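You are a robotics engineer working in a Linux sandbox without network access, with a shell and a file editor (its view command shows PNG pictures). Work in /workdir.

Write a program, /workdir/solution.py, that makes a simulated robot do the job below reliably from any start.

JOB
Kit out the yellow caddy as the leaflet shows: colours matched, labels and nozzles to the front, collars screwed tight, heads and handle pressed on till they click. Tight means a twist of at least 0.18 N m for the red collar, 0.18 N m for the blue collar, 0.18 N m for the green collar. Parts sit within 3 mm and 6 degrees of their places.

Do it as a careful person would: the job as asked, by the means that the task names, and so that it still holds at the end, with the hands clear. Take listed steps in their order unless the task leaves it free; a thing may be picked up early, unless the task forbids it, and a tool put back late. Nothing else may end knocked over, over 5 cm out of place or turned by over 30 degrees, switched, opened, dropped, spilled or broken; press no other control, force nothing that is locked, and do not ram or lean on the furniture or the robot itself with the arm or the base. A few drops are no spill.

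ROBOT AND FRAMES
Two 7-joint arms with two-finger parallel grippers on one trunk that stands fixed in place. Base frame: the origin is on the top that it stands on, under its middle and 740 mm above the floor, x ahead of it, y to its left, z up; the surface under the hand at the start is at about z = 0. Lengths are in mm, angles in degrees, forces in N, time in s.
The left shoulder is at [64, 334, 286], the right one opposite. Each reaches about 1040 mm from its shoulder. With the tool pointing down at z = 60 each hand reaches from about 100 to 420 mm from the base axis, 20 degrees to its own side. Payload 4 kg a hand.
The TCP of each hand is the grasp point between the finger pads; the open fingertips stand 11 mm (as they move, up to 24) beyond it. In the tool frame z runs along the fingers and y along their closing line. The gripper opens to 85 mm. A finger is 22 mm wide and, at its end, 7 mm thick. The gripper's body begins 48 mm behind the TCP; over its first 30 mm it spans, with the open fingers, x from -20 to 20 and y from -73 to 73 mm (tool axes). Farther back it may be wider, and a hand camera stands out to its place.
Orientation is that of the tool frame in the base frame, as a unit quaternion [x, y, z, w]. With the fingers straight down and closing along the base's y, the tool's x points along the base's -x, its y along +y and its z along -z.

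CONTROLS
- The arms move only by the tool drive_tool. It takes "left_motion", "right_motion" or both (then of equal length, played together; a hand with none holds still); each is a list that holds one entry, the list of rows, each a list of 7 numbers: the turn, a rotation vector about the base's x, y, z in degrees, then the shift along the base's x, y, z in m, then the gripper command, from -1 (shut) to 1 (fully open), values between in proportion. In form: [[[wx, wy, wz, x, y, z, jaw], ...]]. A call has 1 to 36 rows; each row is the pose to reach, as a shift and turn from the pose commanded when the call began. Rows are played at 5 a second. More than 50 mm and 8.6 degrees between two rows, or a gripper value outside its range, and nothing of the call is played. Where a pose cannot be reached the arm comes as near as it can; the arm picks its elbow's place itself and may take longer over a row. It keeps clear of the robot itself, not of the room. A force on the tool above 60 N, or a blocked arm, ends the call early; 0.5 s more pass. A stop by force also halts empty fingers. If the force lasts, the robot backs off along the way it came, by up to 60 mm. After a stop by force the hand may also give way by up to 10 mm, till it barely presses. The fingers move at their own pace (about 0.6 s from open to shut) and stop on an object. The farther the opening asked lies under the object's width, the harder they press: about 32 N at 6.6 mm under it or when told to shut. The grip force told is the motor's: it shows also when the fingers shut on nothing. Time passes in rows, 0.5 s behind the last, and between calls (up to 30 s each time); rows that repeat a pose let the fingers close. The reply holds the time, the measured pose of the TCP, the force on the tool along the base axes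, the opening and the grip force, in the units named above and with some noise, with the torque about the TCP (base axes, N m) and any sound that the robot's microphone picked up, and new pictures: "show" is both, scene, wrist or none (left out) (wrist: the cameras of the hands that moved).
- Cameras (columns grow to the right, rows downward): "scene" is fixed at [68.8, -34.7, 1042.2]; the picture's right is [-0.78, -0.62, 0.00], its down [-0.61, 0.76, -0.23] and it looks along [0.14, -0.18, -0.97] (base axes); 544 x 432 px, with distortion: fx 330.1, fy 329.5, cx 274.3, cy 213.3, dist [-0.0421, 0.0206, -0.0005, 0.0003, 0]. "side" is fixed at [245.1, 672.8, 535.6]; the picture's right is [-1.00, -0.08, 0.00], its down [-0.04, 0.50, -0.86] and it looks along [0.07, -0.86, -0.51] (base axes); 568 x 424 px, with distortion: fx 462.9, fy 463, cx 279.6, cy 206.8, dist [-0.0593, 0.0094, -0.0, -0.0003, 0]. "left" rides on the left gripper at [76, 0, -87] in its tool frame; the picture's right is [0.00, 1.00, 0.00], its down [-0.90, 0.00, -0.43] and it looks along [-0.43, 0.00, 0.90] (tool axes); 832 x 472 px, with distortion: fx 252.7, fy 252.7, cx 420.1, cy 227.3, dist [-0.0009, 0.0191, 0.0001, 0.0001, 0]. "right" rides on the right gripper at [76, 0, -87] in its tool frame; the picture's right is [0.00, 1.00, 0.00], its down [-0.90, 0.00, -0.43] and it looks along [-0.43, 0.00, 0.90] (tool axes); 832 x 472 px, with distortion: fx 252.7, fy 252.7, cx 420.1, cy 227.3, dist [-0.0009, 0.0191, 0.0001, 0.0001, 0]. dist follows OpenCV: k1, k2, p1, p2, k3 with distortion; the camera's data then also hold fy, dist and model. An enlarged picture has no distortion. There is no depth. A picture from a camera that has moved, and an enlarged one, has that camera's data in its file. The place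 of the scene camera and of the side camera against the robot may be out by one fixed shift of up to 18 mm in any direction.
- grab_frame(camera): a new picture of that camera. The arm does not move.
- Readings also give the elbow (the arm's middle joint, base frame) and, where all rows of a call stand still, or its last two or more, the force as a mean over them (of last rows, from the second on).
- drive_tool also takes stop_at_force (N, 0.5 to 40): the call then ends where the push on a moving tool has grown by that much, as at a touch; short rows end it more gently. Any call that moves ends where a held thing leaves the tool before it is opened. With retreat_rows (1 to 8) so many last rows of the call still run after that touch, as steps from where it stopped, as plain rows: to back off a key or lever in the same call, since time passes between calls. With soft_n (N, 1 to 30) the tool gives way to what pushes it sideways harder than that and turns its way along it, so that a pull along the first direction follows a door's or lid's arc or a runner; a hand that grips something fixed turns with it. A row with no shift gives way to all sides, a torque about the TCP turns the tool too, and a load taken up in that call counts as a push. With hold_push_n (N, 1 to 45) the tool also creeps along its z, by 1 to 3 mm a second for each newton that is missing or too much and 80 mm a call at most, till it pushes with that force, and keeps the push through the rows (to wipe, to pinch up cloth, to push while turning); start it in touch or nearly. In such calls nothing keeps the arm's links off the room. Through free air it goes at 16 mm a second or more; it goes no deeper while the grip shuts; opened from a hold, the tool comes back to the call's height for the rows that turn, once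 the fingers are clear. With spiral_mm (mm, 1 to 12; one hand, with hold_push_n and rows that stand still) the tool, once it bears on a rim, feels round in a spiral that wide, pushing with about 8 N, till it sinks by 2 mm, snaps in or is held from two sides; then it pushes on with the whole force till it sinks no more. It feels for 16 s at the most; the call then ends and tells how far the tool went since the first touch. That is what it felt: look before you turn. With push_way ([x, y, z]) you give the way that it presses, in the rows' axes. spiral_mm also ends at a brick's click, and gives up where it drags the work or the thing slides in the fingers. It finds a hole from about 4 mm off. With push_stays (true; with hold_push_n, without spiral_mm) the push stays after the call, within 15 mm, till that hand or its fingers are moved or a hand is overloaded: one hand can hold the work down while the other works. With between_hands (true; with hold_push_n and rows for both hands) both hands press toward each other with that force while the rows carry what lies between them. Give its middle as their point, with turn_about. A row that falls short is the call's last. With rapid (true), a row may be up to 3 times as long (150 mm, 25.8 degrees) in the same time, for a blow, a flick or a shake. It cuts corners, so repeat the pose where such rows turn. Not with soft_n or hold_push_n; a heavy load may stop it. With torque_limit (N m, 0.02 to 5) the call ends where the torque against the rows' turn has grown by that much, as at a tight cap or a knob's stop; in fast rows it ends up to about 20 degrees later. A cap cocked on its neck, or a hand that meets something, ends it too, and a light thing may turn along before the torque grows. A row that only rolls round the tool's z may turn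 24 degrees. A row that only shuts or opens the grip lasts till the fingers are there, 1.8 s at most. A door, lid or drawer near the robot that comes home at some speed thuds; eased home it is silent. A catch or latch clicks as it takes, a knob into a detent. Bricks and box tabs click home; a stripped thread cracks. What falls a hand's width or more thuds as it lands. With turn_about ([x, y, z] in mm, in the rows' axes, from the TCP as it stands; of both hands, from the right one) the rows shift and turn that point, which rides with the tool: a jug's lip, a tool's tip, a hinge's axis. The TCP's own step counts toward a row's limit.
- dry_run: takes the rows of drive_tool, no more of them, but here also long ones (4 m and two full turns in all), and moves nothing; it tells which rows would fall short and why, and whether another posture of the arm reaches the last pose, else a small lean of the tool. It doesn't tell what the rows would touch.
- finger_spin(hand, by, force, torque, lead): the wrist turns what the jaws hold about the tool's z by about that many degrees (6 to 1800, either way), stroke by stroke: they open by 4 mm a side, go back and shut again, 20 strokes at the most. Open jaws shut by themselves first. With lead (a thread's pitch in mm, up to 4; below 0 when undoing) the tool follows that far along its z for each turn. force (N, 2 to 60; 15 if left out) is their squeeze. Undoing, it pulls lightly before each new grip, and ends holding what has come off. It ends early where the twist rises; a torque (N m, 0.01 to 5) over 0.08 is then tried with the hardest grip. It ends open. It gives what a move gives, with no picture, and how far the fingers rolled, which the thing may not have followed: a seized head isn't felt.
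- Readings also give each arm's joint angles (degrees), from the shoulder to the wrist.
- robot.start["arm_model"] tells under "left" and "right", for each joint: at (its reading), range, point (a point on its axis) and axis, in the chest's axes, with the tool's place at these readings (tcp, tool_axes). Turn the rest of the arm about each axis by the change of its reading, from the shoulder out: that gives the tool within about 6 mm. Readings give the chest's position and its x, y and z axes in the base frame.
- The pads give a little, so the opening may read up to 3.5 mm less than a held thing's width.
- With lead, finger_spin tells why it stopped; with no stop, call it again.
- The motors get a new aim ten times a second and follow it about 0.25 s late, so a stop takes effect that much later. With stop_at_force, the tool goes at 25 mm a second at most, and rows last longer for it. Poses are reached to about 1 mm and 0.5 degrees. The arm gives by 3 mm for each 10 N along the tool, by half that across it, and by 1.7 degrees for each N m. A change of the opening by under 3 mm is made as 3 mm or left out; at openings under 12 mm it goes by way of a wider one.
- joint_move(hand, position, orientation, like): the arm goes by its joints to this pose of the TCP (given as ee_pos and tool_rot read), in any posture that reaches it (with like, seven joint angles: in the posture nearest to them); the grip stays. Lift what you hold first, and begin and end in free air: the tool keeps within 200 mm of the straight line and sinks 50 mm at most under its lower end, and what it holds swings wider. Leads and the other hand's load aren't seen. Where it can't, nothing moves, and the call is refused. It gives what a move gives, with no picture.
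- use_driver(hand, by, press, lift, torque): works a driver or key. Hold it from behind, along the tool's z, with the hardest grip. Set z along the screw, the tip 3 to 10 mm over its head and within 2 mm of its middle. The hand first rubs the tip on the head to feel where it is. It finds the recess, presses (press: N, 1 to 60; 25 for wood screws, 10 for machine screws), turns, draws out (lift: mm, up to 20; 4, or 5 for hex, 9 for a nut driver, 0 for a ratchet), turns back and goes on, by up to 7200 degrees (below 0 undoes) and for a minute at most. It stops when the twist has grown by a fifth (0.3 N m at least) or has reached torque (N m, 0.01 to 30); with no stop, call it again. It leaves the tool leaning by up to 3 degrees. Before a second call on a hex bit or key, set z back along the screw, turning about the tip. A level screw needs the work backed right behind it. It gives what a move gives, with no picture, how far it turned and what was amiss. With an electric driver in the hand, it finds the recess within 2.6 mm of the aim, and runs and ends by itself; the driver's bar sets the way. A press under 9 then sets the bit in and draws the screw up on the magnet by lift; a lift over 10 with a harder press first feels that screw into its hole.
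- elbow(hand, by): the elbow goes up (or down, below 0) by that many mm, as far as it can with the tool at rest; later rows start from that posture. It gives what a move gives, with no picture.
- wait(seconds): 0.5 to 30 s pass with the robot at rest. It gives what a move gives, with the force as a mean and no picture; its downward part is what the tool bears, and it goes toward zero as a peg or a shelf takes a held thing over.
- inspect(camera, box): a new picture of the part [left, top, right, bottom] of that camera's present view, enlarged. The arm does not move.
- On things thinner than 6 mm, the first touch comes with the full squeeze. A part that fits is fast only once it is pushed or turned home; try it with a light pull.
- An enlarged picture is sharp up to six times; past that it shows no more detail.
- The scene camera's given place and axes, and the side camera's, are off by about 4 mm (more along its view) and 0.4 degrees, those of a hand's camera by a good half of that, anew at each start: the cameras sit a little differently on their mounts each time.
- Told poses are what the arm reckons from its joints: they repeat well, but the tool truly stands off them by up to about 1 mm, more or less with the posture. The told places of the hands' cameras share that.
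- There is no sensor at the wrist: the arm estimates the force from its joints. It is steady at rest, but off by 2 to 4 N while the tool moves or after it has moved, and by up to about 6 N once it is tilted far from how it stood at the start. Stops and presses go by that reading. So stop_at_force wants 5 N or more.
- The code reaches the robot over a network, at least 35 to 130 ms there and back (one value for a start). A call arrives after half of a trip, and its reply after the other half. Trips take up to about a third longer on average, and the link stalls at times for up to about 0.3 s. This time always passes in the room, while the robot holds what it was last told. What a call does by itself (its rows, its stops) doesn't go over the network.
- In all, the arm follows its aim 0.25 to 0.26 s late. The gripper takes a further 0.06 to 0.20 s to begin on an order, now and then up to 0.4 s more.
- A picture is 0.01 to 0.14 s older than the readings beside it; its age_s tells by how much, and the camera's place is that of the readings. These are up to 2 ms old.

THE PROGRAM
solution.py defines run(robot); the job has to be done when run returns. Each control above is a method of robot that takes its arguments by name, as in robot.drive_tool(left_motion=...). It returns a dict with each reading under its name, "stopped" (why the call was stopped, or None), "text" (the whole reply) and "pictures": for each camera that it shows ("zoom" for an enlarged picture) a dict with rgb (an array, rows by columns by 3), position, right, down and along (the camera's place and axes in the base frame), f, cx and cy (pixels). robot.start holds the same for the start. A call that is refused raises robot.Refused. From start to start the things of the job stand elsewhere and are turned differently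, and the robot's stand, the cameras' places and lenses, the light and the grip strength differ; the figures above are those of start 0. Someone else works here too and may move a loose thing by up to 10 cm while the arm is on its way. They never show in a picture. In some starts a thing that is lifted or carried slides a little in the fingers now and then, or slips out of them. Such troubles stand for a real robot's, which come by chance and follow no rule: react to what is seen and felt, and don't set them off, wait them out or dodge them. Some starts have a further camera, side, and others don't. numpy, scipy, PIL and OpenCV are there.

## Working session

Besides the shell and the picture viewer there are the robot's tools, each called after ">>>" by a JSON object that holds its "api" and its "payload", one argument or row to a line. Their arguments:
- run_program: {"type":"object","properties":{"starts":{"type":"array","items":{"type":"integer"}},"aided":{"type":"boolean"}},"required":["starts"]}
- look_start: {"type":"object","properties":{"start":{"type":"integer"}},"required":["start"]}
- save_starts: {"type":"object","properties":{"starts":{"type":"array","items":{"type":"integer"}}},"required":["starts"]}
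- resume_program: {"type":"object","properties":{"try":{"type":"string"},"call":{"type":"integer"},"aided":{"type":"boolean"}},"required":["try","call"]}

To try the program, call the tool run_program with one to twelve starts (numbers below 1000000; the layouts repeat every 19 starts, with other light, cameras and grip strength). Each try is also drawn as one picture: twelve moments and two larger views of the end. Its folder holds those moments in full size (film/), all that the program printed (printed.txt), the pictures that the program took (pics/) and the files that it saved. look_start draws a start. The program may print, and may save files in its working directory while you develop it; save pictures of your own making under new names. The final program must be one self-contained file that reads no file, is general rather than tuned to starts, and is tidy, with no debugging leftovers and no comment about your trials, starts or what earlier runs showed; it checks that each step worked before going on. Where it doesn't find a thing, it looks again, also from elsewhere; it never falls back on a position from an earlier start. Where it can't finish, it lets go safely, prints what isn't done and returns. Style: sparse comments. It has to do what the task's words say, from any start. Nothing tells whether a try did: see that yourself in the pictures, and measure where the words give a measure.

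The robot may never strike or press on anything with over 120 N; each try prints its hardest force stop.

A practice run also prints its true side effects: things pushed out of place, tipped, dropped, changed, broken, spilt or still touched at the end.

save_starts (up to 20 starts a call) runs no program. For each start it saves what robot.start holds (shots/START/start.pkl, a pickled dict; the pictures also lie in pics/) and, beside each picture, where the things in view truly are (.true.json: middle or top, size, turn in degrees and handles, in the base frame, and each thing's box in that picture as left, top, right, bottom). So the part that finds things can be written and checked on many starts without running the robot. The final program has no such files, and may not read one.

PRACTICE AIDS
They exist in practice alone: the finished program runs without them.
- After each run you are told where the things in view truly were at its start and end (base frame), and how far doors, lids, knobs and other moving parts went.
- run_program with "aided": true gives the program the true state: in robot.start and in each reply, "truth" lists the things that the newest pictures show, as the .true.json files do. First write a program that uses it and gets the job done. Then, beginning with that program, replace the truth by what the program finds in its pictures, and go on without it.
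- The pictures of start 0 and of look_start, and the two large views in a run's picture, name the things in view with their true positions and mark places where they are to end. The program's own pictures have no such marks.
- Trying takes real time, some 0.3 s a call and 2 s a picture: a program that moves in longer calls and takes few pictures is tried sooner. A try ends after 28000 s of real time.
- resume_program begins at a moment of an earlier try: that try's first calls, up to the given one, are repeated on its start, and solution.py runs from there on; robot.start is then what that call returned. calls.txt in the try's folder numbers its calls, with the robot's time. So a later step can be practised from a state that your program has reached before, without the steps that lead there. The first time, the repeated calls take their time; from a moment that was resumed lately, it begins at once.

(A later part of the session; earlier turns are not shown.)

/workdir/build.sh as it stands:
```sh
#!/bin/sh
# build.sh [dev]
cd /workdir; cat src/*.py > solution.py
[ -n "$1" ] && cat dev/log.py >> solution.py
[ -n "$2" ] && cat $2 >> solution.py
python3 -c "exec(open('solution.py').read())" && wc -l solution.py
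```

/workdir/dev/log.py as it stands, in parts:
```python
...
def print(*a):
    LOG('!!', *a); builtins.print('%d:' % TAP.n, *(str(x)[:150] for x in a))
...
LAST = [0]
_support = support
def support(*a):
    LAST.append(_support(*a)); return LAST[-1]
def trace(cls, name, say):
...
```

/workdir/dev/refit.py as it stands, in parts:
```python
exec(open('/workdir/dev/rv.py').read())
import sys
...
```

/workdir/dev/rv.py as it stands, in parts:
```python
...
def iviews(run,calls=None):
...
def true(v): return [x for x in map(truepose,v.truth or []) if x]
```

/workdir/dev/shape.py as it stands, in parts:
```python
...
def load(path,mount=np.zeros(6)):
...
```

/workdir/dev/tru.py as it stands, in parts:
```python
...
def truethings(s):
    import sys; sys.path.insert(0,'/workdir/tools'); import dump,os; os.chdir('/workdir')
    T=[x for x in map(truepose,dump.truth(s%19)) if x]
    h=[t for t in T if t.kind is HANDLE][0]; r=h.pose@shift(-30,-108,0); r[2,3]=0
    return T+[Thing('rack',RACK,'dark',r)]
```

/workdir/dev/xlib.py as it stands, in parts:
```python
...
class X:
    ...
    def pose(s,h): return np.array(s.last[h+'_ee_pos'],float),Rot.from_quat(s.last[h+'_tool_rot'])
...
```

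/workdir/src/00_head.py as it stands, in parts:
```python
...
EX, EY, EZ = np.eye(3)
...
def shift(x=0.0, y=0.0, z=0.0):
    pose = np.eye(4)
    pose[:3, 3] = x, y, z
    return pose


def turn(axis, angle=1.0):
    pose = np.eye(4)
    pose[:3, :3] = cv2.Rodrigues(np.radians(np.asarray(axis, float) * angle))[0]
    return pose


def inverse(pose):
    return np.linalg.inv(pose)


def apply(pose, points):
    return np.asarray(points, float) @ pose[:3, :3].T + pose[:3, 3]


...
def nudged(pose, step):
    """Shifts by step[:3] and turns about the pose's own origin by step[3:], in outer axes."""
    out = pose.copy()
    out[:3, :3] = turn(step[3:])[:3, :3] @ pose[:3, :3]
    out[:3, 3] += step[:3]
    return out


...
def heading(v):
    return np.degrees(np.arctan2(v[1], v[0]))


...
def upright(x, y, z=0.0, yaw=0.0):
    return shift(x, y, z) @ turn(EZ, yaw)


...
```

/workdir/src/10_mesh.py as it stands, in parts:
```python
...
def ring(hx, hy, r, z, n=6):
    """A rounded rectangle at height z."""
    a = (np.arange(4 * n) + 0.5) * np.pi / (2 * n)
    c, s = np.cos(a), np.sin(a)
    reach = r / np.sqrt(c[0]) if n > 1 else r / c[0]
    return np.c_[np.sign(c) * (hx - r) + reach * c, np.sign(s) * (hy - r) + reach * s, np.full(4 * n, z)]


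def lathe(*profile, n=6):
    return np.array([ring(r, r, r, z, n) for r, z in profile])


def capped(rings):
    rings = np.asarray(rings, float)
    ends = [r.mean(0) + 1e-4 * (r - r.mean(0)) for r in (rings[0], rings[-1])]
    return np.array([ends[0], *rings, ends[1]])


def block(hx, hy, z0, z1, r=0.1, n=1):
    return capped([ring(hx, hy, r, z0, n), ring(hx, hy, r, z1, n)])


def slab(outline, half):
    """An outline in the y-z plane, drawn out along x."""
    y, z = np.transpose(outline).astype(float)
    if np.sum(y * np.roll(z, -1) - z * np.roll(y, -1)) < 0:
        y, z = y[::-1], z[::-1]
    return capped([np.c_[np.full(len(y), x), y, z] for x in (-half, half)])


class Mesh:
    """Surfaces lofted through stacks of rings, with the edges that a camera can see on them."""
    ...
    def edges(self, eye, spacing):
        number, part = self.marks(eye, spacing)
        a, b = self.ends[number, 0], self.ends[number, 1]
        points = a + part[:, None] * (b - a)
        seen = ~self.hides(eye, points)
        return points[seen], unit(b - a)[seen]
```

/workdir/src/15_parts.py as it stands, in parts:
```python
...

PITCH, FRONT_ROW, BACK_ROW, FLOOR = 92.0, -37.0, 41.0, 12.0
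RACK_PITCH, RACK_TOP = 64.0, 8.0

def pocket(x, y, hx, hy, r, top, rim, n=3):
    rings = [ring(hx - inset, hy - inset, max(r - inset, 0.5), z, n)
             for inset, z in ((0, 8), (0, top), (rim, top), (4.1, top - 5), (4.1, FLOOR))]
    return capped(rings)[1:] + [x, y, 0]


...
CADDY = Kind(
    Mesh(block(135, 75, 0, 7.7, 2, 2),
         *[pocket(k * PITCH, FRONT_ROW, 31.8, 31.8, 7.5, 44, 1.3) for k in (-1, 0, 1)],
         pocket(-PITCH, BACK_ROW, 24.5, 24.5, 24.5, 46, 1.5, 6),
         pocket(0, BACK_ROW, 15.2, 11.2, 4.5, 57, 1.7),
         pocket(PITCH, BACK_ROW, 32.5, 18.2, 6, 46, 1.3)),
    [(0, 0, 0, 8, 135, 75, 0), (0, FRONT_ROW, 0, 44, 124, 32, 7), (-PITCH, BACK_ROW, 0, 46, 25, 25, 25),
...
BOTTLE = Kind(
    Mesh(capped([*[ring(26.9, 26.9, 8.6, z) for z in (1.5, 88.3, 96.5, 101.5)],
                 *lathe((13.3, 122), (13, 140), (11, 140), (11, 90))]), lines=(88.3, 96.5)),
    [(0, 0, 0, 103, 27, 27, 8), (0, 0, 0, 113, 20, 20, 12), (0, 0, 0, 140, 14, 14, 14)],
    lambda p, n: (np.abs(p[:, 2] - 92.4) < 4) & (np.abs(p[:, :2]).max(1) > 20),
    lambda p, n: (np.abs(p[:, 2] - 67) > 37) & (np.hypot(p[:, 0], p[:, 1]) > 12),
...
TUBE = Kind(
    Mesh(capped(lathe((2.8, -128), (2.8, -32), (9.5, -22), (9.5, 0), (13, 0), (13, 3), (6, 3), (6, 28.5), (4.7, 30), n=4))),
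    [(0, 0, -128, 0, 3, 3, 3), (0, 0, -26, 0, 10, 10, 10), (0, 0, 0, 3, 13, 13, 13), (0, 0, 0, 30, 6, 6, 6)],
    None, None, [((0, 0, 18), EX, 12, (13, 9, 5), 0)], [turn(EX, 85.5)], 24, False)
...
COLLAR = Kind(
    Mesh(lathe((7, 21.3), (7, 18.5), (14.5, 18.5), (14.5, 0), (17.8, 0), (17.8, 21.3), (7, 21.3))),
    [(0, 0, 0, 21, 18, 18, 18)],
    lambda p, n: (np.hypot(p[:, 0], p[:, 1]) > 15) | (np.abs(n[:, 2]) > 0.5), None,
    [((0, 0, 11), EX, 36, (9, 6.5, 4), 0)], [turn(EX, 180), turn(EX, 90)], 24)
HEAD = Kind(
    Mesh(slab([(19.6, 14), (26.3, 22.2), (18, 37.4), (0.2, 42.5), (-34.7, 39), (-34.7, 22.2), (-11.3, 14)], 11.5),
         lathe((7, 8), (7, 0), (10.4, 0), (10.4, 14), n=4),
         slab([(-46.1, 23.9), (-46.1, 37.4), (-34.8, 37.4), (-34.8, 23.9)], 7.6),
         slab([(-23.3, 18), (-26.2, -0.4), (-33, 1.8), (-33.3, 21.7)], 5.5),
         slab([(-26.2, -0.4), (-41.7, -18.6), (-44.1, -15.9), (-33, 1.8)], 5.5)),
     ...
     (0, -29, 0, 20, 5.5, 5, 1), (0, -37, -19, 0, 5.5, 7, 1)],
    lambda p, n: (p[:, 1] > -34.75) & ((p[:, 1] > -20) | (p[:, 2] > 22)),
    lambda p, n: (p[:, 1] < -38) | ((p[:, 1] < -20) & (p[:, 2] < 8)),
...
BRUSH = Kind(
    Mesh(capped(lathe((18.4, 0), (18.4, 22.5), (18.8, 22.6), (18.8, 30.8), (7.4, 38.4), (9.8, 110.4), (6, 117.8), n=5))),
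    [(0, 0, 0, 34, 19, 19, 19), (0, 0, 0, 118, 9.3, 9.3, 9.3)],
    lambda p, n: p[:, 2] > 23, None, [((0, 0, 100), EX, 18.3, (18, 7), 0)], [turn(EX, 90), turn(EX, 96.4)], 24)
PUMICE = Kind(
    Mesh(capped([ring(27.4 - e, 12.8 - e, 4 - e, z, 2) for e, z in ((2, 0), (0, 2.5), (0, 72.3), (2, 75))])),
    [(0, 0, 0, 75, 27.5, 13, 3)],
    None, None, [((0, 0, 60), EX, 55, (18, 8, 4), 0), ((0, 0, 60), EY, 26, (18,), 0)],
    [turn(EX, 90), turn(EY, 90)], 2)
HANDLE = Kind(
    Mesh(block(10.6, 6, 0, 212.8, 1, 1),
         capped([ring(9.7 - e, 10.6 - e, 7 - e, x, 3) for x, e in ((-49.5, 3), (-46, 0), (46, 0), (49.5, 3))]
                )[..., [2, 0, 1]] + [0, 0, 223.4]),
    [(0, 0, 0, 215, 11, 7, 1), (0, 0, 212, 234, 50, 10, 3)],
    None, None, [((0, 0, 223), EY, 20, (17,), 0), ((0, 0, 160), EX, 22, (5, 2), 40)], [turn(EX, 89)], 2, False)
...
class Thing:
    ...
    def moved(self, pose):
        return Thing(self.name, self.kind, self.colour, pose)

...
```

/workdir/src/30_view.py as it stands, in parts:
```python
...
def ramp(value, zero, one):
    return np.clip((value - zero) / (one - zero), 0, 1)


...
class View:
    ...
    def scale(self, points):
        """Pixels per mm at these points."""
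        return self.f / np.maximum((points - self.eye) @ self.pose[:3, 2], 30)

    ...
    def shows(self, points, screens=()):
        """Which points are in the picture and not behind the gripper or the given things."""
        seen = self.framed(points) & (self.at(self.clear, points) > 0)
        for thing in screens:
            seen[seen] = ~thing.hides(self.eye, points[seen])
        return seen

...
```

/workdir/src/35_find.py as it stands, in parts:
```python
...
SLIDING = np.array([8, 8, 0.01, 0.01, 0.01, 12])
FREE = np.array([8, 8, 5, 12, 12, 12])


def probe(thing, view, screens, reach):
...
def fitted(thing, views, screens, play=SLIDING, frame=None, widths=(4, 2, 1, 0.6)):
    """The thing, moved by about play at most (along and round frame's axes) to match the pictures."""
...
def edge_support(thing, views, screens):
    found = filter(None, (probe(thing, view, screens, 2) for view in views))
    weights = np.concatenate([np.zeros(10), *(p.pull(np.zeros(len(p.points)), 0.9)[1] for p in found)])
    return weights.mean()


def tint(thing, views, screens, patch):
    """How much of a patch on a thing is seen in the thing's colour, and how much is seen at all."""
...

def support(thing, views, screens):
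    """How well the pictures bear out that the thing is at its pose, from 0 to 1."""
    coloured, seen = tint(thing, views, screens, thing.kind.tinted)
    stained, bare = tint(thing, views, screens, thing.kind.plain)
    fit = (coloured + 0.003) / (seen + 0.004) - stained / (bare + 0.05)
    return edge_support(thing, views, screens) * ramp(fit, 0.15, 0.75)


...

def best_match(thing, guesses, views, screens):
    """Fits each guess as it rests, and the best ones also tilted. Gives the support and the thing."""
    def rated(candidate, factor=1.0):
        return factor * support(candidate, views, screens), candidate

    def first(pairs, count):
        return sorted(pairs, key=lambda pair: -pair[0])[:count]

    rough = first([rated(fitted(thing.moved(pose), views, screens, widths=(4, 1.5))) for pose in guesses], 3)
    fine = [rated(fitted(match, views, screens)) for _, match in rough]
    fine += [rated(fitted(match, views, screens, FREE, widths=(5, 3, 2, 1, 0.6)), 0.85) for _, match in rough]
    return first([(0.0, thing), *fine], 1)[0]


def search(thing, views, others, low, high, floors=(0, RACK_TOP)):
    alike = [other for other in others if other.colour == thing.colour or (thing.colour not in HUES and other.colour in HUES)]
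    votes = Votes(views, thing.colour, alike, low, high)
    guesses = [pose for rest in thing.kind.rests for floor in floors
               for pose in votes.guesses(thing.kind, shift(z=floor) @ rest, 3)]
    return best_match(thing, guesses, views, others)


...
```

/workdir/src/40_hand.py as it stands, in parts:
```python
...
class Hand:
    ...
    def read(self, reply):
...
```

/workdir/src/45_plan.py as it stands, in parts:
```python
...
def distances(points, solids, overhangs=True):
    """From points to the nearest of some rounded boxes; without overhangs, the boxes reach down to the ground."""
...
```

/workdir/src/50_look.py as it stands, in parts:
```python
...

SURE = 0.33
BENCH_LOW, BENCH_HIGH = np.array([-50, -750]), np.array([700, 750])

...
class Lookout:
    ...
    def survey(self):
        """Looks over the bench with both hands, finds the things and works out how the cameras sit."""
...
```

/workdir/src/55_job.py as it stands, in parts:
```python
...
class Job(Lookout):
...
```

View /tmp/a.png

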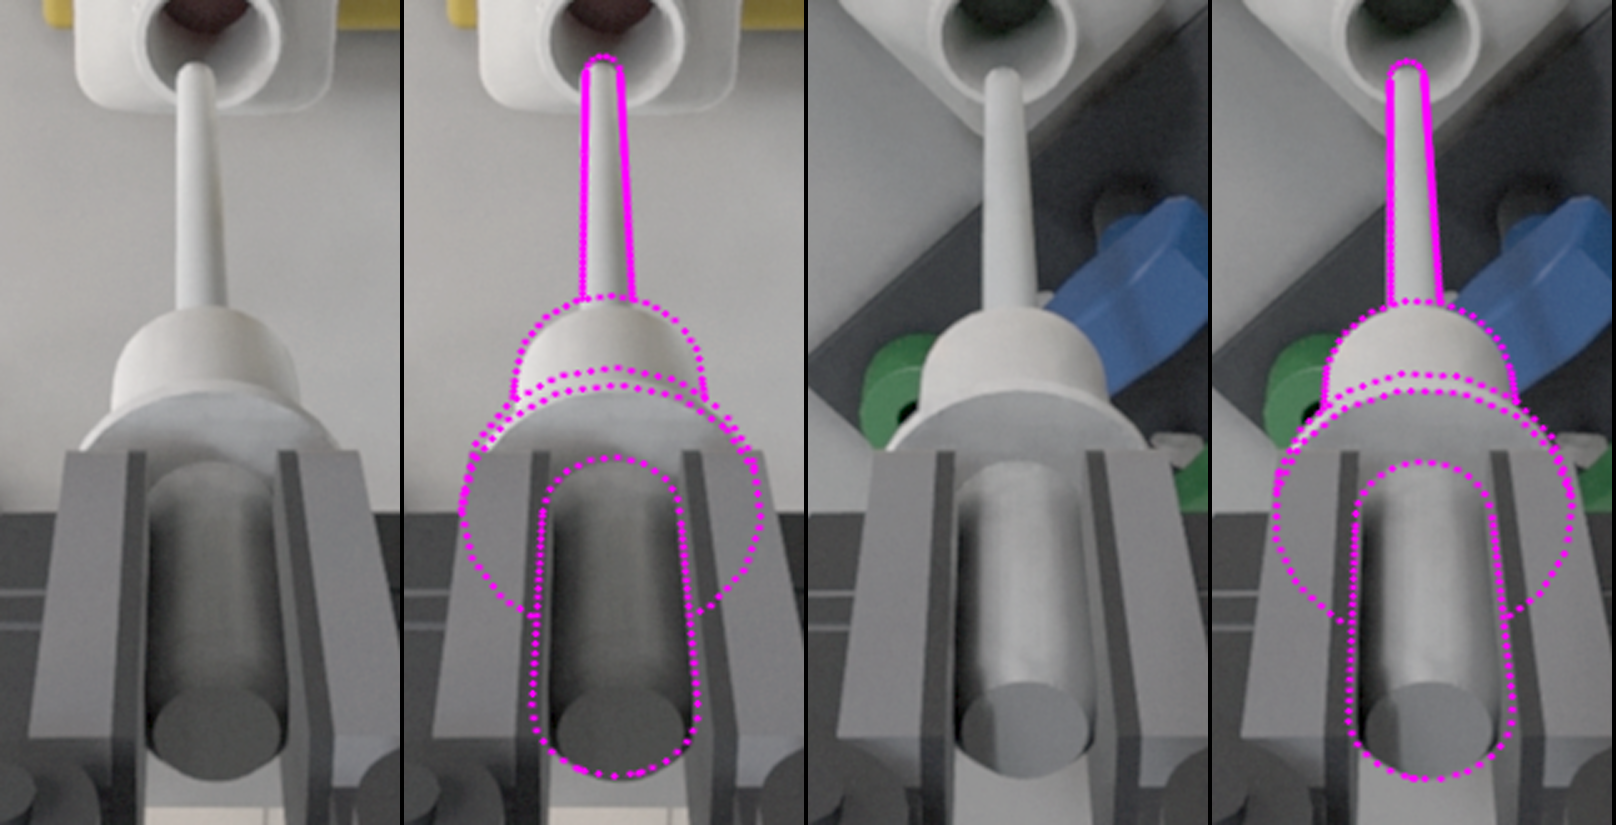

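```bash
cd /workdir && python3 - <<'EOF'
p='src/15_parts.py'; s=open(p).read()
def R(a,b):
    global s
    assert s.count(a)==1,a
    s=s.replace(a,b)
R("92.0, -37.0, 41.0, 12.0","92.0, -38.0, 42.0, 12.0")
R("def pocket(x, y, hx, hy, r, top, rim, n=3):","def pocket(x, y, hx, hy, r, top, n=3):")
R("((0, 8), (0, top), (rim, top), (4.1, top - 5), (4.1, FLOOR))","((0, 8), (0, top), (3.5, top - 1.3), (3.5, FLOOR))")
R("block(135, 75, 0, 7.7, 2, 2)","block(135, 75, 0, 8, 2, 2)")
R("31.8, 31.8, 7.5, 44, 1.3)","31.4, 31.4, 5.5, 41.1)")
R("24.5, 24.5, 24.5, 46, 1.5, 6)","24.6, 24.6, 24.6, 44, 6)")
R("15.2, 11.2, 4.5, 57, 1.7)","14.8, 10.8, 3, 55)")
R("32.5, 18.2, 6, 46, 1.3)","32.3, 17.8, 3, 44)")
R("""[*[ring(26.9, 26.9, 8.6, z) for z in (1.5, 88.3, 96.5, 101.5)],
                 *lathe((13.3, 122), (13, 140), (11, 140), (11, 90))]), lines=(88.3, 96.5))""",
"""[*[ring(27.1, 27.1, 9.1, z) for z in (2.3, 89, 97, 99.5)],
                 *lathe((14, 124), (13, 140), (11.3, 140), (11.3, 90))]), lines=(89, 97))""")
R("np.abs(p[:, 2] - 92.4) < 4","np.abs(p[:, 2] - 93) < 4")
R("Mesh(capped(lathe((2.8, -128), (2.8, -32), (9.5, -22), (9.5, 0), (13, 0), (13, 3), (6, 3), (6, 28.5), (4.7, 30), n=4))),",
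  "Mesh(capped(lathe((3, -127.5), (3, -32), (9.4, -22), (9.4, 0), (13, 0), (13, 2.3), (6, 2.3), (6, 28), (4.5, 30), n=4)),\n         lines=(30,)),")
R("lathe((7, 21.3), (7, 18.5), (14.5, 18.5), (14.5, 0), (17.8, 0), (17.8, 21.3), (7, 21.3))","lathe((7.2, 21.1), (14.5, 19), (14.5, 0), (17.6, 0), (17.6, 21.2), (7.2, 21.2))")
R("slab([(19.6, 14), (26.3, 22.2), (18, 37.4), (0.2, 42.5), (-34.7, 39), (-34.7, 22.2), (-11.3, 14)], 11.5)",
  "slab([(19, 15), (26, 21), (17, 36.6), (0, 41.4), (-35.5, 37.8), (-35.5, 23), (-11, 15)], 11.9)")
R("(10.4, 0), (10.4, 14), n=4)","(10.5, 0), (10.5, 15), n=4)")
R("[(-46.1, 23.9), (-46.1, 37.4), (-34.8, 37.4), (-34.8, 23.9)]","[(-46.1, 23.7), (-46.1, 37.4), (-35.6, 37.4), (-35.6, 23.7)]")
R("p[:, 1] > -34.75","p[:, 1] > -35.55")
R("(18.4, 0), (18.4, 22.5), (18.8, 22.6), (18.8, 30.8), (7.4, 38.4), (9.8, 110.4), (6, 117.8)","(18, 0), (18, 23.4), (18.9, 23.5), (18.9, 31), (7.2, 40), (9.7, 110), (6, 118)")
R("ring(27.4 - e, 12.8 - e, 4 - e, z, 2) for e, z in ((2, 0), (0, 2.5), (0, 72.3), (2, 75))","ring(27.5 - e, 12.8 - e, 4.3 - e, z, 2) for e, z in ((1.6, 0), (0, 2.5), (0, 72.4), (1.6, 75))")
R("block(10.6, 6, 0, 212.8, 1, 1)","block(10, 6.5, 0, 212.8, 1, 1)")
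R("ring(9.7 - e, 10.6 - e, 7 - e, x, 3) for x, e in ((-49.5, 3), (-46, 0), (46, 0), (49.5, 3))","ring(9.7 - e, 11 - e, 7 - e, x, 3) for x, e in ((-49.2, 3), (-45.6, 0), (45.6, 0), (49.2, 3))")
open(p,'w').write(s)
EOF
cat > dev/stats.py <<'EOF'
exec(open('/workdir/dev/rv.py').read())
import sys
rng=np.random.default_rng(0); out=[]; N={globals()[k]:k for k in 'CADDY BOTTLE TUBE COLLAR HEAD BRUSH PUMICE HANDLE'.split()}
for run in sys.argv[2:]:
    s=int(run.split('start')[1]); rack=truethings(s)[-1]
    for v in iviews(run):
        if v.n<37 or (v.n>(400 if s==9 else 150)): continue
        T=true(v)
        for t in T:
            if t.tilt>3 or rng.random()<.4: continue
            o=[x for x in T if x is not t]+[rack]
            for false in (0,1):
                a=rng.random()*360; d=rng.uniform(20,100) if false else 1.5
                g=t.moved(nudged(t.pose,np.r_[turn(EZ,a)[:2,0]*d,0,0,0,rng.normal()*(30 if false else 1)]))
                vis=v.shows(apply(g.pose,g.kind.hull),o).mean()
                if vis<.3 or (false and any(distances(apply(inverse(x.pose),apply(g.pose,g.kind.hull)),x.kind.solids).min()<-3 for x in o)): continue
                m=fitted(g,[v],o,widths=(3,1.5,.8,.5)); pr=probe(m,v,o,2)
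                out.append((N[t.kind],false,s,v.n,vis,float(v.scale(m.middle)),len(pr.points) if pr else 0,np.linalg.norm(m.middle-t.middle),edge_support(m,[v],o),*tint(m,[v],o,t.kind.tinted),*tint(m,[v],o,t.kind.plain)))
pickle.dump(out,open(sys.argv[1],'wb'))
EOF
cat > /tmp/s.py <<'EOF'
import pickle,numpy as np
np.set_printoptions(precision=2,suppress=True,linewidth=160)
D=pickle.load(open('/tmp/s1','rb'))+pickle.load(open('/tmp/s2','rb'))
for k in sorted({d[0] for d in D}):
    for f in (0,1):
        A=np.array([d[2:] for d in D if d[0]==k and d[1]==f and (not f or d[7]>8)])
        if len(A): print(k,f,len(A),'edge',np.percentile(A[:,6],[0,5,50,95,100]),'tint',np.percentile((A[:,7]+.003)/(A[:,8]+.004),[0,5,50,95,100]),'seen',np.percentile(A[:,8],[5,50]),'err',np.percentile(A[:,5],[50,95,100]) if not f else '')
EOF
export OMP_NUM_THREADS=1 OPENBLAS_NUM_THREADS=1; time (python3 dev/stats.py /tmp/s1 011_start9 & python3 dev/stats.py /tmp/s2 011_start6 011_start10 011_start17; wait); python3 /tmp/s.py
```

```text
BOTTLE 0 198 edge [0.56 0.65 0.8  0.88 0.92] tint [0.1  0.27 0.75 0.97 0.99] seen [0.   0.04] err [0.82 1.5  3.05]
BOTTLE 1 95 edge [0.01 0.03 0.14 0.31 0.46] tint [0.01 0.02 0.06 0.75 0.75] seen [0.   0.06] err 
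BRUSH 0 25 edge [0.62 0.63 0.75 0.81 0.83] tint [0.95 0.96 0.99 0.99 1.  ] seen [0.04 0.14] err [0.88 1.87 3.36]
BRUSH 1 22 edge [0.02 0.02 0.12 0.2  0.31] tint [0.01 0.02 0.04 0.25 0.7 ] seen [0.04 0.12] err 
CADDY 0 56 edge [0.55 0.59 0.68 0.79 0.82] tint [0.86 0.93 0.99 0.99 1.  ] seen [0.07 0.13] err [0.81 2.52 3.21]
CADDY 1 14 edge [0.13 0.13 0.19 0.24 0.24] tint [0.25 0.41 0.79 0.92 0.92] seen [0.09 0.14] err 
COLLAR 0 104 edge [0.59 0.64 0.78 0.86 0.88] tint [0.64 0.92 0.99 0.99 1.  ] seen [0.08 0.17] err [0.6  1.42 2.  ]
COLLAR 1 81 edge [0.01 0.02 0.17 0.4  0.5 ] tint [0.01 0.02 0.02 0.39 0.6 ] seen [0.05 0.17] err 
HANDLE 0 13 edge [0.51 0.54 0.62 0.81 0.82] tint [0.63 0.7  0.88 0.98 0.98] seen [0.02 0.04] err [ 1.25 11.92 16.88]
HANDLE 1 8 edge [0.06 0.11 0.27 0.35 0.36] tint [0.35 0.37 0.72 0.97 0.97] seen [0.04 0.06] err 
HEAD 0 90 edge [0.59 0.63 0.73 0.82 0.86] tint [0.8  0.95 0.99 1.   1.  ] seen [0.06 0.16] err [0.71 1.3  2.  ]
HEAD 1 56 edge [0.04 0.07 0.22 0.38 0.46] tint [0.01 0.02 0.03 0.76 0.93] seen [0.04 0.15] err 
PUMICE 0 69 edge [0.55 0.63 0.73 0.81 0.83] tint [0.68 0.78 0.94 0.99 0.99] seen [0.05 0.11] err [0.78 2.83 5.01]
PUMICE 1 63 edge [0.01 0.01 0.21 0.46 0.55] tint [0.02 0.02 0.14 0.72 0.98] seen [0.04 0.1 ] err 
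TUBE 0 39 edge [0.34 0.43 0.57 0.73 0.82] tint [0.3  0.53 0.96 0.99 0.99] seen [0.04 0.07] err [0.52 4.24 4.93]
TUBE 1 45 edge [0.02 0.04 0.15 0.33 0.4 ] tint [0.03 0.04 0.86 0.99 0.99] seen [0.05 0.07] err 
real	0m23.060s
user	0m38.085s
sys	0m1.614s
```

```bash
cd /workdir && python3 - <<'EOF'
p='src/35_find.py'; s=open(p).read()
def R(a,b):
    global s
    assert s.count(a)==1,a
    s=s.replace(a,b)
R('''def support(thing, views, screens):
    """How well the pictures bear out that the thing is at its pose, from 0 to 1."""''','''def support(thing, views, screens, known=True):
    """How well the pictures bear out that the thing is at its pose, from 0 to 1."""''')
R('''    return edge_support(thing, views, screens) * ramp(fit, 0.15, 0.75)''','''    # Shade and reflections spoil the colours of these parts, so they count for little once the part is known.
    least = 0.9 if known and thing.kind in (BOTTLE, TUBE) else 0
    return edge_support(thing, views, screens) * max(ramp(fit, 0.15, 0.75), least)''')
a=s.index("def best_match"); b=s.index("def search")
s=s[:a]+'''def neighbours(thing):
    """Poses round a match, in case it has settled on the wrong edges."""
    frame = upright(*thing.middle, heading(thing.pose[:, 1]))
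    steps = [*(shift(*10 * turn(EZ, a)[:2, 0]) for a in range(0, 360, 90)), turn(EZ, 22), turn(EZ, -22)]
    return [thing.moved(frame @ step @ inverse(frame) @ thing.pose) for step in steps]


def best_match(thing, guesses, views, screens):
    """Fits each guess as it rests, and the best ones also tilted. Gives the support and the thing."""
    def rated(candidate, factor=1.0):
        return factor * support(candidate, views, screens, known=False), candidate

    def first(pairs, count):
        return sorted(pairs, key=lambda pair: -pair[0])[:count]

    rough = first([rated(fitted(thing.moved(pose), views, screens, widths=(4, 1.5))) for pose in guesses], 3)
    if rough and rough[0][0] < CLEAR:
        rough = first(rough + [rated(fitted(near, views, screens, widths=(4, 2, 1.2)))
                               for _, match in rough[:2] for near in neighbours(match)], 3)
    fine = [rated(fitted(match, views, screens, widths=(2, 1, 0.6))) for _, match in rough]
    fine += [rated(fitted(match, views, screens, FREE, widths=(5, 3, 2, 1, 0.6)), 0.85) for _, match in rough]
    return first([(0.0, thing), *fine], 1)[0]


'''+s[b:]
R("FREE = np.array([8, 8, 5, 12, 12, 12])\n","FREE = np.array([8, 8, 5, 12, 12, 12])\nSURE, CLEAR = 0.42, 0.62\n")
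open(p,'w').write(s)
p='src/50_look.py'; s=open(p).read()
R("SURE = 0.33\n","")
open(p,'w').write(s)
EOF
cat /tmp/t.py; export OMP_NUM_THREADS=1 OPENBLAS_NUM_THREADS=1; (python3 /tmp/t.py 2 5 8 > /tmp/o1 2>&1 & python3 /tmp/t.py 12 15 16 > /tmp/o2 2>&1; wait); cat /tmp/o1 /tmp/o2 | cut -c1-400 | head -120
```

```text
exec(open('/workdir/dev/shape.py').read())
import time,sys
for s in map(int,sys.argv[1:]):
    T=truethings(s); V=[load(f[:-4]) for f in sorted(glob.glob(f'/workdir/runs/009_start{s}/*_[012].pkl')) if 'L0' not in f]
    known=[]
    for K in (CADDY,HEAD,RACK,COLLAR,BOTTLE,BRUSH,PUMICE):
      for t in [t for t in T if t.kind is K]:
        t0=time.time()
        sc,f=search(t,V,known,(-50,-750),(700,750),(0,8) if K in(HEAD,COLLAR) else (0,)); known.append(f)
        if K in(CADDY,RACK):
            M=calibrate([[v for v in V if v.hand==h] for h in('left','right')],known); print('   mounts',*[difference(np.eye(4),m) for m in M],'%.2f'%sc); sc=support(f,V,known[:-1])
        d=difference(t.pose,f.pose); d[:3]=f.middle-t.middle
        print(s,'%-14s'%t.name[:14],'%.1fs'%(time.time()-t0),'%.2f'%sc,d[:3].round(1),'%.1f lean %.1f'%(wrap(d[5],360/K.turns)*(not K.round),lean(f.pose[:3,2])))
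   mounts [ 1.04 -0.75  5.7   0.02  0.05 -0.12] [-0.1   1.35 -0.42 -0.16  0.14 -0.34] 0.45
2 cleaning caddy 6.4s 0.61 [-0.3 -0.4  0. ] 0.2 lean 0.0
2 blue trigger h 4.2s 0.65 [-0.2 -0.4  0. ] 0.1 lean 3.7
2 green trigger  3.8s 0.70 [-0.6 -0.1  0. ] -0.2 lean 3.7
2 red trigger he 3.9s 0.71 [-0.1 -0.2  0. ] 0.1 lean 3.7
   mounts [ 0.99 -0.7   5.65  0.02  0.06 -0.16] [-0.14  1.34 -0.49 -0.15  0.18 -0.31] 0.56
2 rack           4.7s 0.58 [ 0.4 -0.6 -0. ] 0.3 lean 0.0
2 blue collar    1.9s 0.63 [ 0.7 -0.2 -0.1] -0.0 lean 8.3
2 green collar   1.2s 0.74 [-0.2 -0.2 -0. ] 0.0 lean 0.0
2 red collar     1.6s 0.73 [ 0.5 -0.6 -0. ] 0.0 lean 0.0
2 blue-banded sp 1.6s 0.64 [-0.9 -0.4  0. ] -0.1 lean 0.0
2 green-banded s 2.6s 0.48 [-0.1 -0.1  0. ] -0.1 lean 0.0
2 red-banded spr 1.7s 0.63 [-0.7 -0.8  0. ] -0.5 lean 0.0
2 scrubbing brus 1.5s 0.74 [ 0.   0.3 -0. ] 0.0 lean 0.0
2 pumice block   1.9s 0.66 [-0.1 -0.9 -0. ] -0.8 lean 0.0
   mounts [-3.06  0.87 -6.    0.04 -0.12 -0.07] [-0.84 -0.19 -0.8   0.28 -0.16  0.03] 0.41
5 cleaning caddy 5.6s 0.65 [ 0.3  0.6 -0. ] -0.4 lean 0.0
5 blue trigger h 4.3s 0.54 [-0.1 -0.1 -1.7] 0.5 lean 3.7
5 green trigger  4.6s 0.27 [-65.7  64.7 -26.1] -126.6 lean 90.0
5 red trigger he 5.0s 0.26 [-65.6  63.6 -34.1] 122.7 lean 90.0
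   mounts [-3.03  0.86 -5.99  0.04 -0.13 -0.08] [-0.97 -0.2  -0.77  0.28 -0.06  0.11] 0.16
5 rack           5.2s 0.17 [34.3  9.6 -0. ] -89.3 lean 0.0
5 blue collar    1.4s 0.69 [ 0.6  0.7 -0. ] -0.0 lean 0.0
5 green collar   1.6s 0.72 [ 0.1  0.5 -0. ] 0.0 lean 0.0
5 red collar     1.8s 0.44 [149.8 891.2   6.9] -0.0 lean 90.0
5 blue-banded sp 1.5s 0.08 [ -49.7 -167.3  -44.1] -19.7 lean 90.0
5 green-banded s 2.5s 0.60 [0.4 1.  0. ] 0.7 lean 0.0
5 red-banded spr 1.9s 0.66 [0.3 0.6 0. ] 0.0 lean 0.0
5 scrubbing brus 1.5s 0.73 [0.3 0.3 0. ] -0.0 lean 0.0
5 pumice block   1.9s 0.69 [ 0.7  0.6 -0. ] 0.3 lean 0.0
   mounts [-2.81 -0.27 -0.67  0.24  0.    0.08] [-0.94 -1.48  3.43  0.05  0.   -0.45] 0.41
8 cleaning caddy 6.8s 0.60 [-1.2  0.2  0. ] -0.0 lean 0.0
8 blue trigger h 4.2s 0.62 [-1.7  0.5  0. ] -0.4 lean 3.7
8 green trigger  4.3s 0.63 [-2.2  1.   0. ] -0.3 lean 3.7
8 red trigger he 5.2s 0.63 [-1.2  1.4  0. ] -0.1 lean 3.7
   mounts [-2.94 -0.25 -0.73  0.23  0.04  0.05] [-1.26 -1.61  3.51  0.03  0.24 -0.31] 0.49
8 rack           5.7s 0.58 [-0.7  1.9 -0. ] -0.3 lean 0.0
8 blue collar    1.4s 0.68 [-0.4  1.   0. ] 0.0 lean 0.0
8 green collar   1.3s 0.71 [-1.4  0.3  0. ] 0.0 lean 0.0
8 red collar     1.9s 0.68 [-0.4  0.5  0. ] 0.0 lean 0.0
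8 blue-banded sp 2.6s 0.58 [-0.7  1.1  0. ] 0.2 lean 0.0
8 green-banded s 2.8s 0.45 [-1.1  1.1  0. ] -0.4 lean 0.0
8 red-banded spr 2.5s 0.62 [-0.7 -0.1  0. ] -0.7 lean 0.0
8 scrubbing brus 1.7s 0.64 [-1.2  0.6  0. ] -0.0 lean 0.0
8 pumice block   2.9s 0.62 [-1.3  0.   0. ] 0.2 lean 0.0
   mounts [ 1.32  2.77 -4.4   0.1  -0.33  0.26] [-0.99  1.42  0.82 -0.27 -0.04 -0.09] 0.46
12 cleaning caddy 5.6s 0.63 [-0.8 -0.2 -0. ] -0.3 lean 0.0
12 blue trigger h 4.2s 0.38 [ 8.6 -2.3  0. ] -179.7 lean 3.7
12 green trigger  4.9s 0.24 [-41.8  63.4 -26.1] 123.0 lean 90.0
12 red trigger he 3.8s 0.65 [-0.5 -0.4  0. ] 0.6 lean 3.7
   mounts [ 1.38  2.77 -4.41  0.11 -0.35  0.27] [-0.96  1.44  0.82 -0.25 -0.05 -0.07] 0.18
12 rack           5.2s 0.18 [ 31.3 -29.6   0. ] -81.1 lean 0.0
12 blue collar    1.2s 0.68 [-1.  -1.4  0. ] -0.0 lean 0.0
12 green collar   1.9s 0.69 [-0.9 -0.9 -0. ] -0.0 lean 0.0
12 red collar     1.6s 0.64 [-0.5 -1.4  0. ] -0.0 lean 0.0
12 blue-banded sp 1.5s 0.62 [-0.5 -0.3 -0. ] 0.1 lean 0.0
12 green-banded s 2.0s 0.63 [-0.7 -0.4 -0. ] 0.4 lean 0.0
12 red-banded spr 2.3s 0.59 [ 0.2  0.2 -0. ] -0.2 lean 0.0
12 scrubbing brus 1.7s 0.74 [ 0.3 -0.1 -0. ] 0.0 lean 0.0
12 pumice block   2.5s 0.64 [-0.7 -0.4 -0. ] 0.3 lean 0.0
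   mounts [0.98 2.35 0.82 0.26 0.29 0.06] [ 1.36 -0.47 -2.58 -0.06 -0.16  0.11] 0.51
15 cleaning caddy 6.1s 0.66 [-0.5 -0.4  0. ] -0.4 lean 0.0
15 blue trigger h 4.3s 0.56 [-0.7 -1.1  0.2] -97.3 lean 107.8
15 green trigger  4.1s 0.60 [-0.1 -0.6 -1.2] -0.5 lean 3.7
15 red trigger he 4.6s 0.69 [-0.8 -0.1  0. ] -0.4 lean 3.7
   mounts [0.99 2.37 0.7  0.26 0.28 0.05] [ 1.35 -0.51 -2.44 -0.05 -0.13  0.12] 0.27
15 rack           4.4s 0.26 [ 15.8 881.7  -0. ] -177.1 lean 0.0
15 blue collar    1.1s 0.75 [-0.2 -0.  -0. ] 0.0 lean 0.0
15 green collar   1.1s 0.73 [-0.5 -0.2 -0. ] 0.0 lean 0.0
15 red collar     1.7s 0.74 [-0.1  0.1 -0. ] -0.0 lean 0.0
15 blue-banded sp 1.3s 0.67 [0.4 0.1 0. ] -0.3 lean 0.0
15 green-banded s 1.3s 0.62 [-0.   0.4  0. ] 1.0 lean 0.0
15 red-banded spr 1.8s 0.72 [ 0.  -0.1 -0. ] 0.4 lean 0.0
15 scrubbing brus 1.6s 0.70 [-0. -0. -0.] -0.0 lean 0.0
15 pumice block   1.8s 0.69 [0.3 0.  0. ] 0.2 lean 0.0
   mounts [ 1.    0.18  1.22 -0.15  0.02  0.17] [-0.77 -0.54  3.04  0.05 -0.05 -0.02] 0.44
16 cleaning caddy 6.5s 0.64 [-1.2  0.1 -0. ] 0.3 lean 0.0
16 blue trigger h 4.0s 0.65 [-1.1  0.8  0. ] -1.0 lean 3.7
16 green trigger  4.3s 0.58 [-2.3 -0.4 -1.2] -0.5 lean 4.2
16 red trigger he 4.8s 0.32 [-2.2 -5.  -0.1] 104.8 lean 90.0
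   mounts [ 0.98  0.18  1.2  -0.16  0.02  0.15] [-0.73 -0.53  3.07  0.06 -0.05 -0.  ] 0.23
16 rack           5.3s 0.24 [26.3 -5.9  0. ] -0.4 lean 0.0
16 blue collar    1.4s 0.65 [-1.5  0.3 -0. ] -0.0 lean 0.0
16 green collar   1.1s 0.73 [-1.2 -0.1 -0. ] -0.0 lean 0.0
16 red collar     1.8s 0.72 [-1.9  0.1 -0. ] -0.0 lean 0.0
16 blue-banded sp 1.4s 0.64 [-0.8  0.5  0. ] 0.1 lean 0.0
16 green-banded s 1.7s 0.69 [-1.   0.1  0. ] 0.9 lean 0.0
16 red-banded spr 2.2s 0.56 [-0.8  0.4  0. ] 0.5 lean 0.0
16 scrubbing brus 1.8s 0.71 [-0.7  0.4  0. ] 0.0 lean 0.0
16 pumice block   3.2s 0.63 [-1.4  0.4 -0. ] -0.1 lean 0.0
```

```bash
cd /workdir && cat > dev/x_survey.py <<'EOF'
def _run(robot):
    job = Job(robot); job.survey()
EOF
python3 - <<'EOF'
p='/workdir/dev/log.py'; s=open(p).read()
s=s.replace("def support(*a):\n    LAST.append(_support(*a))","def support(*a, **k):\n    LAST.append(_support(*a, **k))")
open(p,'w').write(s)
EOF
./build.sh dev dev/x_survey.py
```

```text
1547 solution.py
```

>>> {"api": "run_program", "payload": {
  "starts": [19,20,21,22,23,24,26,27,30,31,34,35],
  "aided": true
}}

```text
start 19: the simulator could not run this start; take another

start 20: the simulator could not run this start; take another

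start 21: the simulator could not run this start; take another

start 22: the simulator could not run this start; take another

start 23: the simulator could not run this start; take another

start 24: the simulator could not run this start; take another

start 26: the simulator could not run this start; take another

start 27: the simulator could not run this start; take another

start 30: the program did not end by itself; ended at 35 s after 36 calls; force stops 0; side effects: none; picture: runs/012_start30/film.png
truly, at the start (base frame, mm): cleaning caddy middle [305.0, 110.0, 29.0], turned -83.0 degrees; red-banded sprayer bottle middle [499.0, 492.0, 70.0], turned -126.0 degrees; dip tube middle [370.0, -117.0, 88.0], turned -98.0 degrees; blue-banded sprayer bottle middle [446.0, 312.0, 70.0], turned -102.0 degrees; dip tube middle [361.0, -181.0, 88.0], turned -98.0 degrees; green-banded sprayer bottle middle [451.0, 70.0, 70.0], turned -108.0 degrees; dip tube middle [352.0, -244.0, 88.0], turned -98.0 degrees; scrubbing brush middle [255.0, 426.0, 59.0], turned 112.0 degrees; pumice block middle [281.0, 325.0, 38.0], turned 5.0 degrees; red collar middle [215.0, -159.0, 19.0], turned -98.0 degrees; red trigger head middle [277.0, -233.0, 46.0], turned -98.0 degrees; blue collar middle [205.0, -222.0, 19.0], turned -98.0 degrees; blue trigger head middle [296.0, -106.0, 46.0], turned -98.0 degrees; green collar middle [224.0, -96.0, 19.0], turned -98.0 degrees; green trigger head middle [286.0, -170.0, 46.0], turned -98.0 degrees; caddy handle middle [419.0, -220.0, 125.0], turned -98.0 degrees
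truly, at the end (base frame, mm): cleaning caddy middle [305.0, 110.0, 29.0], turned -83.0 degrees; red-banded sprayer bottle middle [499.0, 492.0, 70.0], turned -126.0 degrees; dip tube middle [370.0, -117.0, 88.0], turned -98.0 degrees; blue-banded sprayer bottle middle [446.0, 312.0, 70.0], turned -102.0 degrees; dip tube middle [361.0, -181.0, 88.0], turned -98.0 degrees; green-banded sprayer bottle middle [451.0, 70.0, 70.0], turned -108.0 degrees; dip tube middle [352.0, -244.0, 88.0], turned -98.0 degrees; scrubbing brush middle [255.0, 426.0, 59.0], turned 112.0 degrees; pumice block middle [281.0, 325.0, 38.0], turned 5.0 degrees; red collar middle [215.0, -159.0, 19.0], turned -98.0 degrees; red trigger head middle [277.0, -233.0, 46.0], turned -98.0 degrees; blue collar middle [205.0, -222.0, 19.0], turned -98.0 degrees; blue trigger head middle [296.0, -106.0, 46.0], turned -98.0 degrees; green collar middle [224.0, -96.0, 19.0], turned -98.0 degrees; green trigger head middle [286.0, -170.0, 46.0], turned -98.0 degrees; caddy handle middle [419.0, -220.0, 125.0], turned -98.0 degrees

start 31: the simulator could not run this start; take another

start 34: the program did not end by itself; ended at 39 s after 36 calls; force stops 0; side effects: none; picture: runs/012_start34/film.png
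truly, at the start (base frame, mm): cleaning caddy middle [292.0, -52.0, 29.0], turned -91.0 degrees; red-banded sprayer bottle middle [422.0, -13.0, 70.0], turned -110.0 degrees; dip tube middle [389.0, -304.0, 88.0], turned -93.0 degrees; blue-banded sprayer bottle middle [425.0, 309.0, 70.0], turned 12.0 degrees; dip tube middle [385.0, -368.0, 88.0], turned -93.0 degrees; green-banded sprayer bottle middle [421.0, 176.0, 70.0], turned -155.0 degrees; dip tube middle [381.0, -432.0, 88.0], turned -93.0 degrees; scrubbing brush middle [205.0, 254.0, 59.0], turned 97.0 degrees; pumice block middle [133.0, -97.0, 38.0], turned -120.0 degrees; red collar middle [219.0, -360.0, 19.0], turned 20.0 degrees; red trigger head middle [306.0, -427.0, 46.0], turned -93.0 degrees; blue collar middle [233.0, -423.0, 19.0], turned -93.0 degrees; blue trigger head middle [311.0, -271.0, 21.0], turned 87.0 degrees; green collar middle [241.0, -295.0, 19.0], turned -93.0 degrees; green trigger head middle [309.0, -363.0, 46.0], turned -93.0 degrees; caddy handle middle [446.0, -402.0, 125.0], turned -93.0 degrees
truly, at the end (base frame, mm): cleaning caddy middle [292.0, -52.0, 29.0], turned -91.0 degrees; red-banded sprayer bottle middle [422.0, -13.0, 70.0], turned -110.0 degrees; dip tube middle [389.0, -304.0, 88.0], turned -93.0 degrees; blue-banded sprayer bottle middle [425.0, 309.0, 70.0], turned 12.0 degrees; dip tube middle [385.0, -368.0, 88.0], turned -93.0 degrees; green-banded sprayer bottle middle [421.0, 176.0, 70.0], turned -155.0 degrees; dip tube middle [381.0, -432.0, 88.0], turned -93.0 degrees; scrubbing brush middle [205.0, 254.0, 59.0], turned 97.0 degrees; pumice block middle [133.0, -97.0, 38.0], turned -120.0 degrees; red collar middle [219.0, -360.0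, 19.0], turned 20.0 degrees; red trigger head middle [306.0, -427.0, 46.0], turned -93.0 degrees; blue collar middle [233.0, -423.0, 19.0], turned -93.0 degrees; blue trigger head middle [311.0, -271.0, 21.0], turned 87.0 degrees; green collar middle [241.0, -295.0, 19.0], turned -93.0 degrees; green trigger head middle [309.0, -363.0, 46.0], turned -93.0 degrees; caddy handle middle [446.0, -402.0, 125.0], turned -93.0 degrees

start 35: the simulator could not run this start; take another
```

```bash
cd /workdir; ls runs | tail -14; ls -la runs/012_start30; cat runs/012_start30/printed.txt | tail; cat runs/012_start30/log.txt | cut -c1-160; tail -3 runs/012_start30/calls.txt | cut -c1-200; free -m; dmesg 2>/dev/null | tail -5; cat /sys/fs/cgroup/memory.events /sys/fs/cgroup/memory.max /sys/fs/cgroup/memory.peak 2>/dev/null; ps aux --sort=-rss | head -5 | cut -c1-200
```

```text
011_start6
011_start9
012_start19
012_start20
012_start21
012_start22
012_start23
012_start24
012_start26
012_start27
012_start30
012_start31
012_start34
012_start35
total 14000
drwxr-xr-x  4 agent agent     4096 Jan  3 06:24 .
drwxr-xr-x 32 agent agent     4096 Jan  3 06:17 ..
-rw-r--r--  1 agent agent      663 Jan  1  1970 calls.txt
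drwxr-xr-x  2 agent agent     4096 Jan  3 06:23 film
-rw-r--r--  1 agent agent   976508 Jan  1  1970 film.png
-rw-r--r--  1 agent agent      266 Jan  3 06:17 log.txt
drwxr-xr-x  2 agent agent     4096 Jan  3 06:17 pics
-rw-r--r--  1 agent agent        0 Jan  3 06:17 printed.txt
-rw-r--r--  1 agent agent 13247557 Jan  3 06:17 replies.pkl
-rw-r--r--  1 agent agent    78876 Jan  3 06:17 solution.py
   8     5   swing left (400 40 420|180 0)
  13    10   swing right (340 -280 400|90 0)
  18    16   swing right (370 -330 420|-0 10)
  23    22   swing left (220 100 400|-140 10)
  28    30   swing left (400 0 420|-0 12)
  33    34   swing left (370 330 420|-0 10)
34 34.4 s inspect
35 34.6 s inspect
36 34.7 s inspect
               total        used        free      shared  buff/cache   available
Mem:            3984         319        3726          13         125        3665
Swap:              0           0           0
USER       PID %CPU %MEM    VSZ   RSS TTY      STAT START   TIME COMMAND
root         1  0.6  0.3  68588 14080 ?        S<Ll 04:52   0:35 /process_api --firecracker-init --addr 0.0.0.0:2024 --max-ws-buffer-size 32768 --block-local-connections --log-vsock-port 5002 --contro
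agent    26110  0.0  0.1   7112  4188 ?        R    06:29   0:00 ps aux --sort=-rss
agent    26112  0.0  0.0   7696  3416 ?        S    06:29   0:00 cut -c1-200
```

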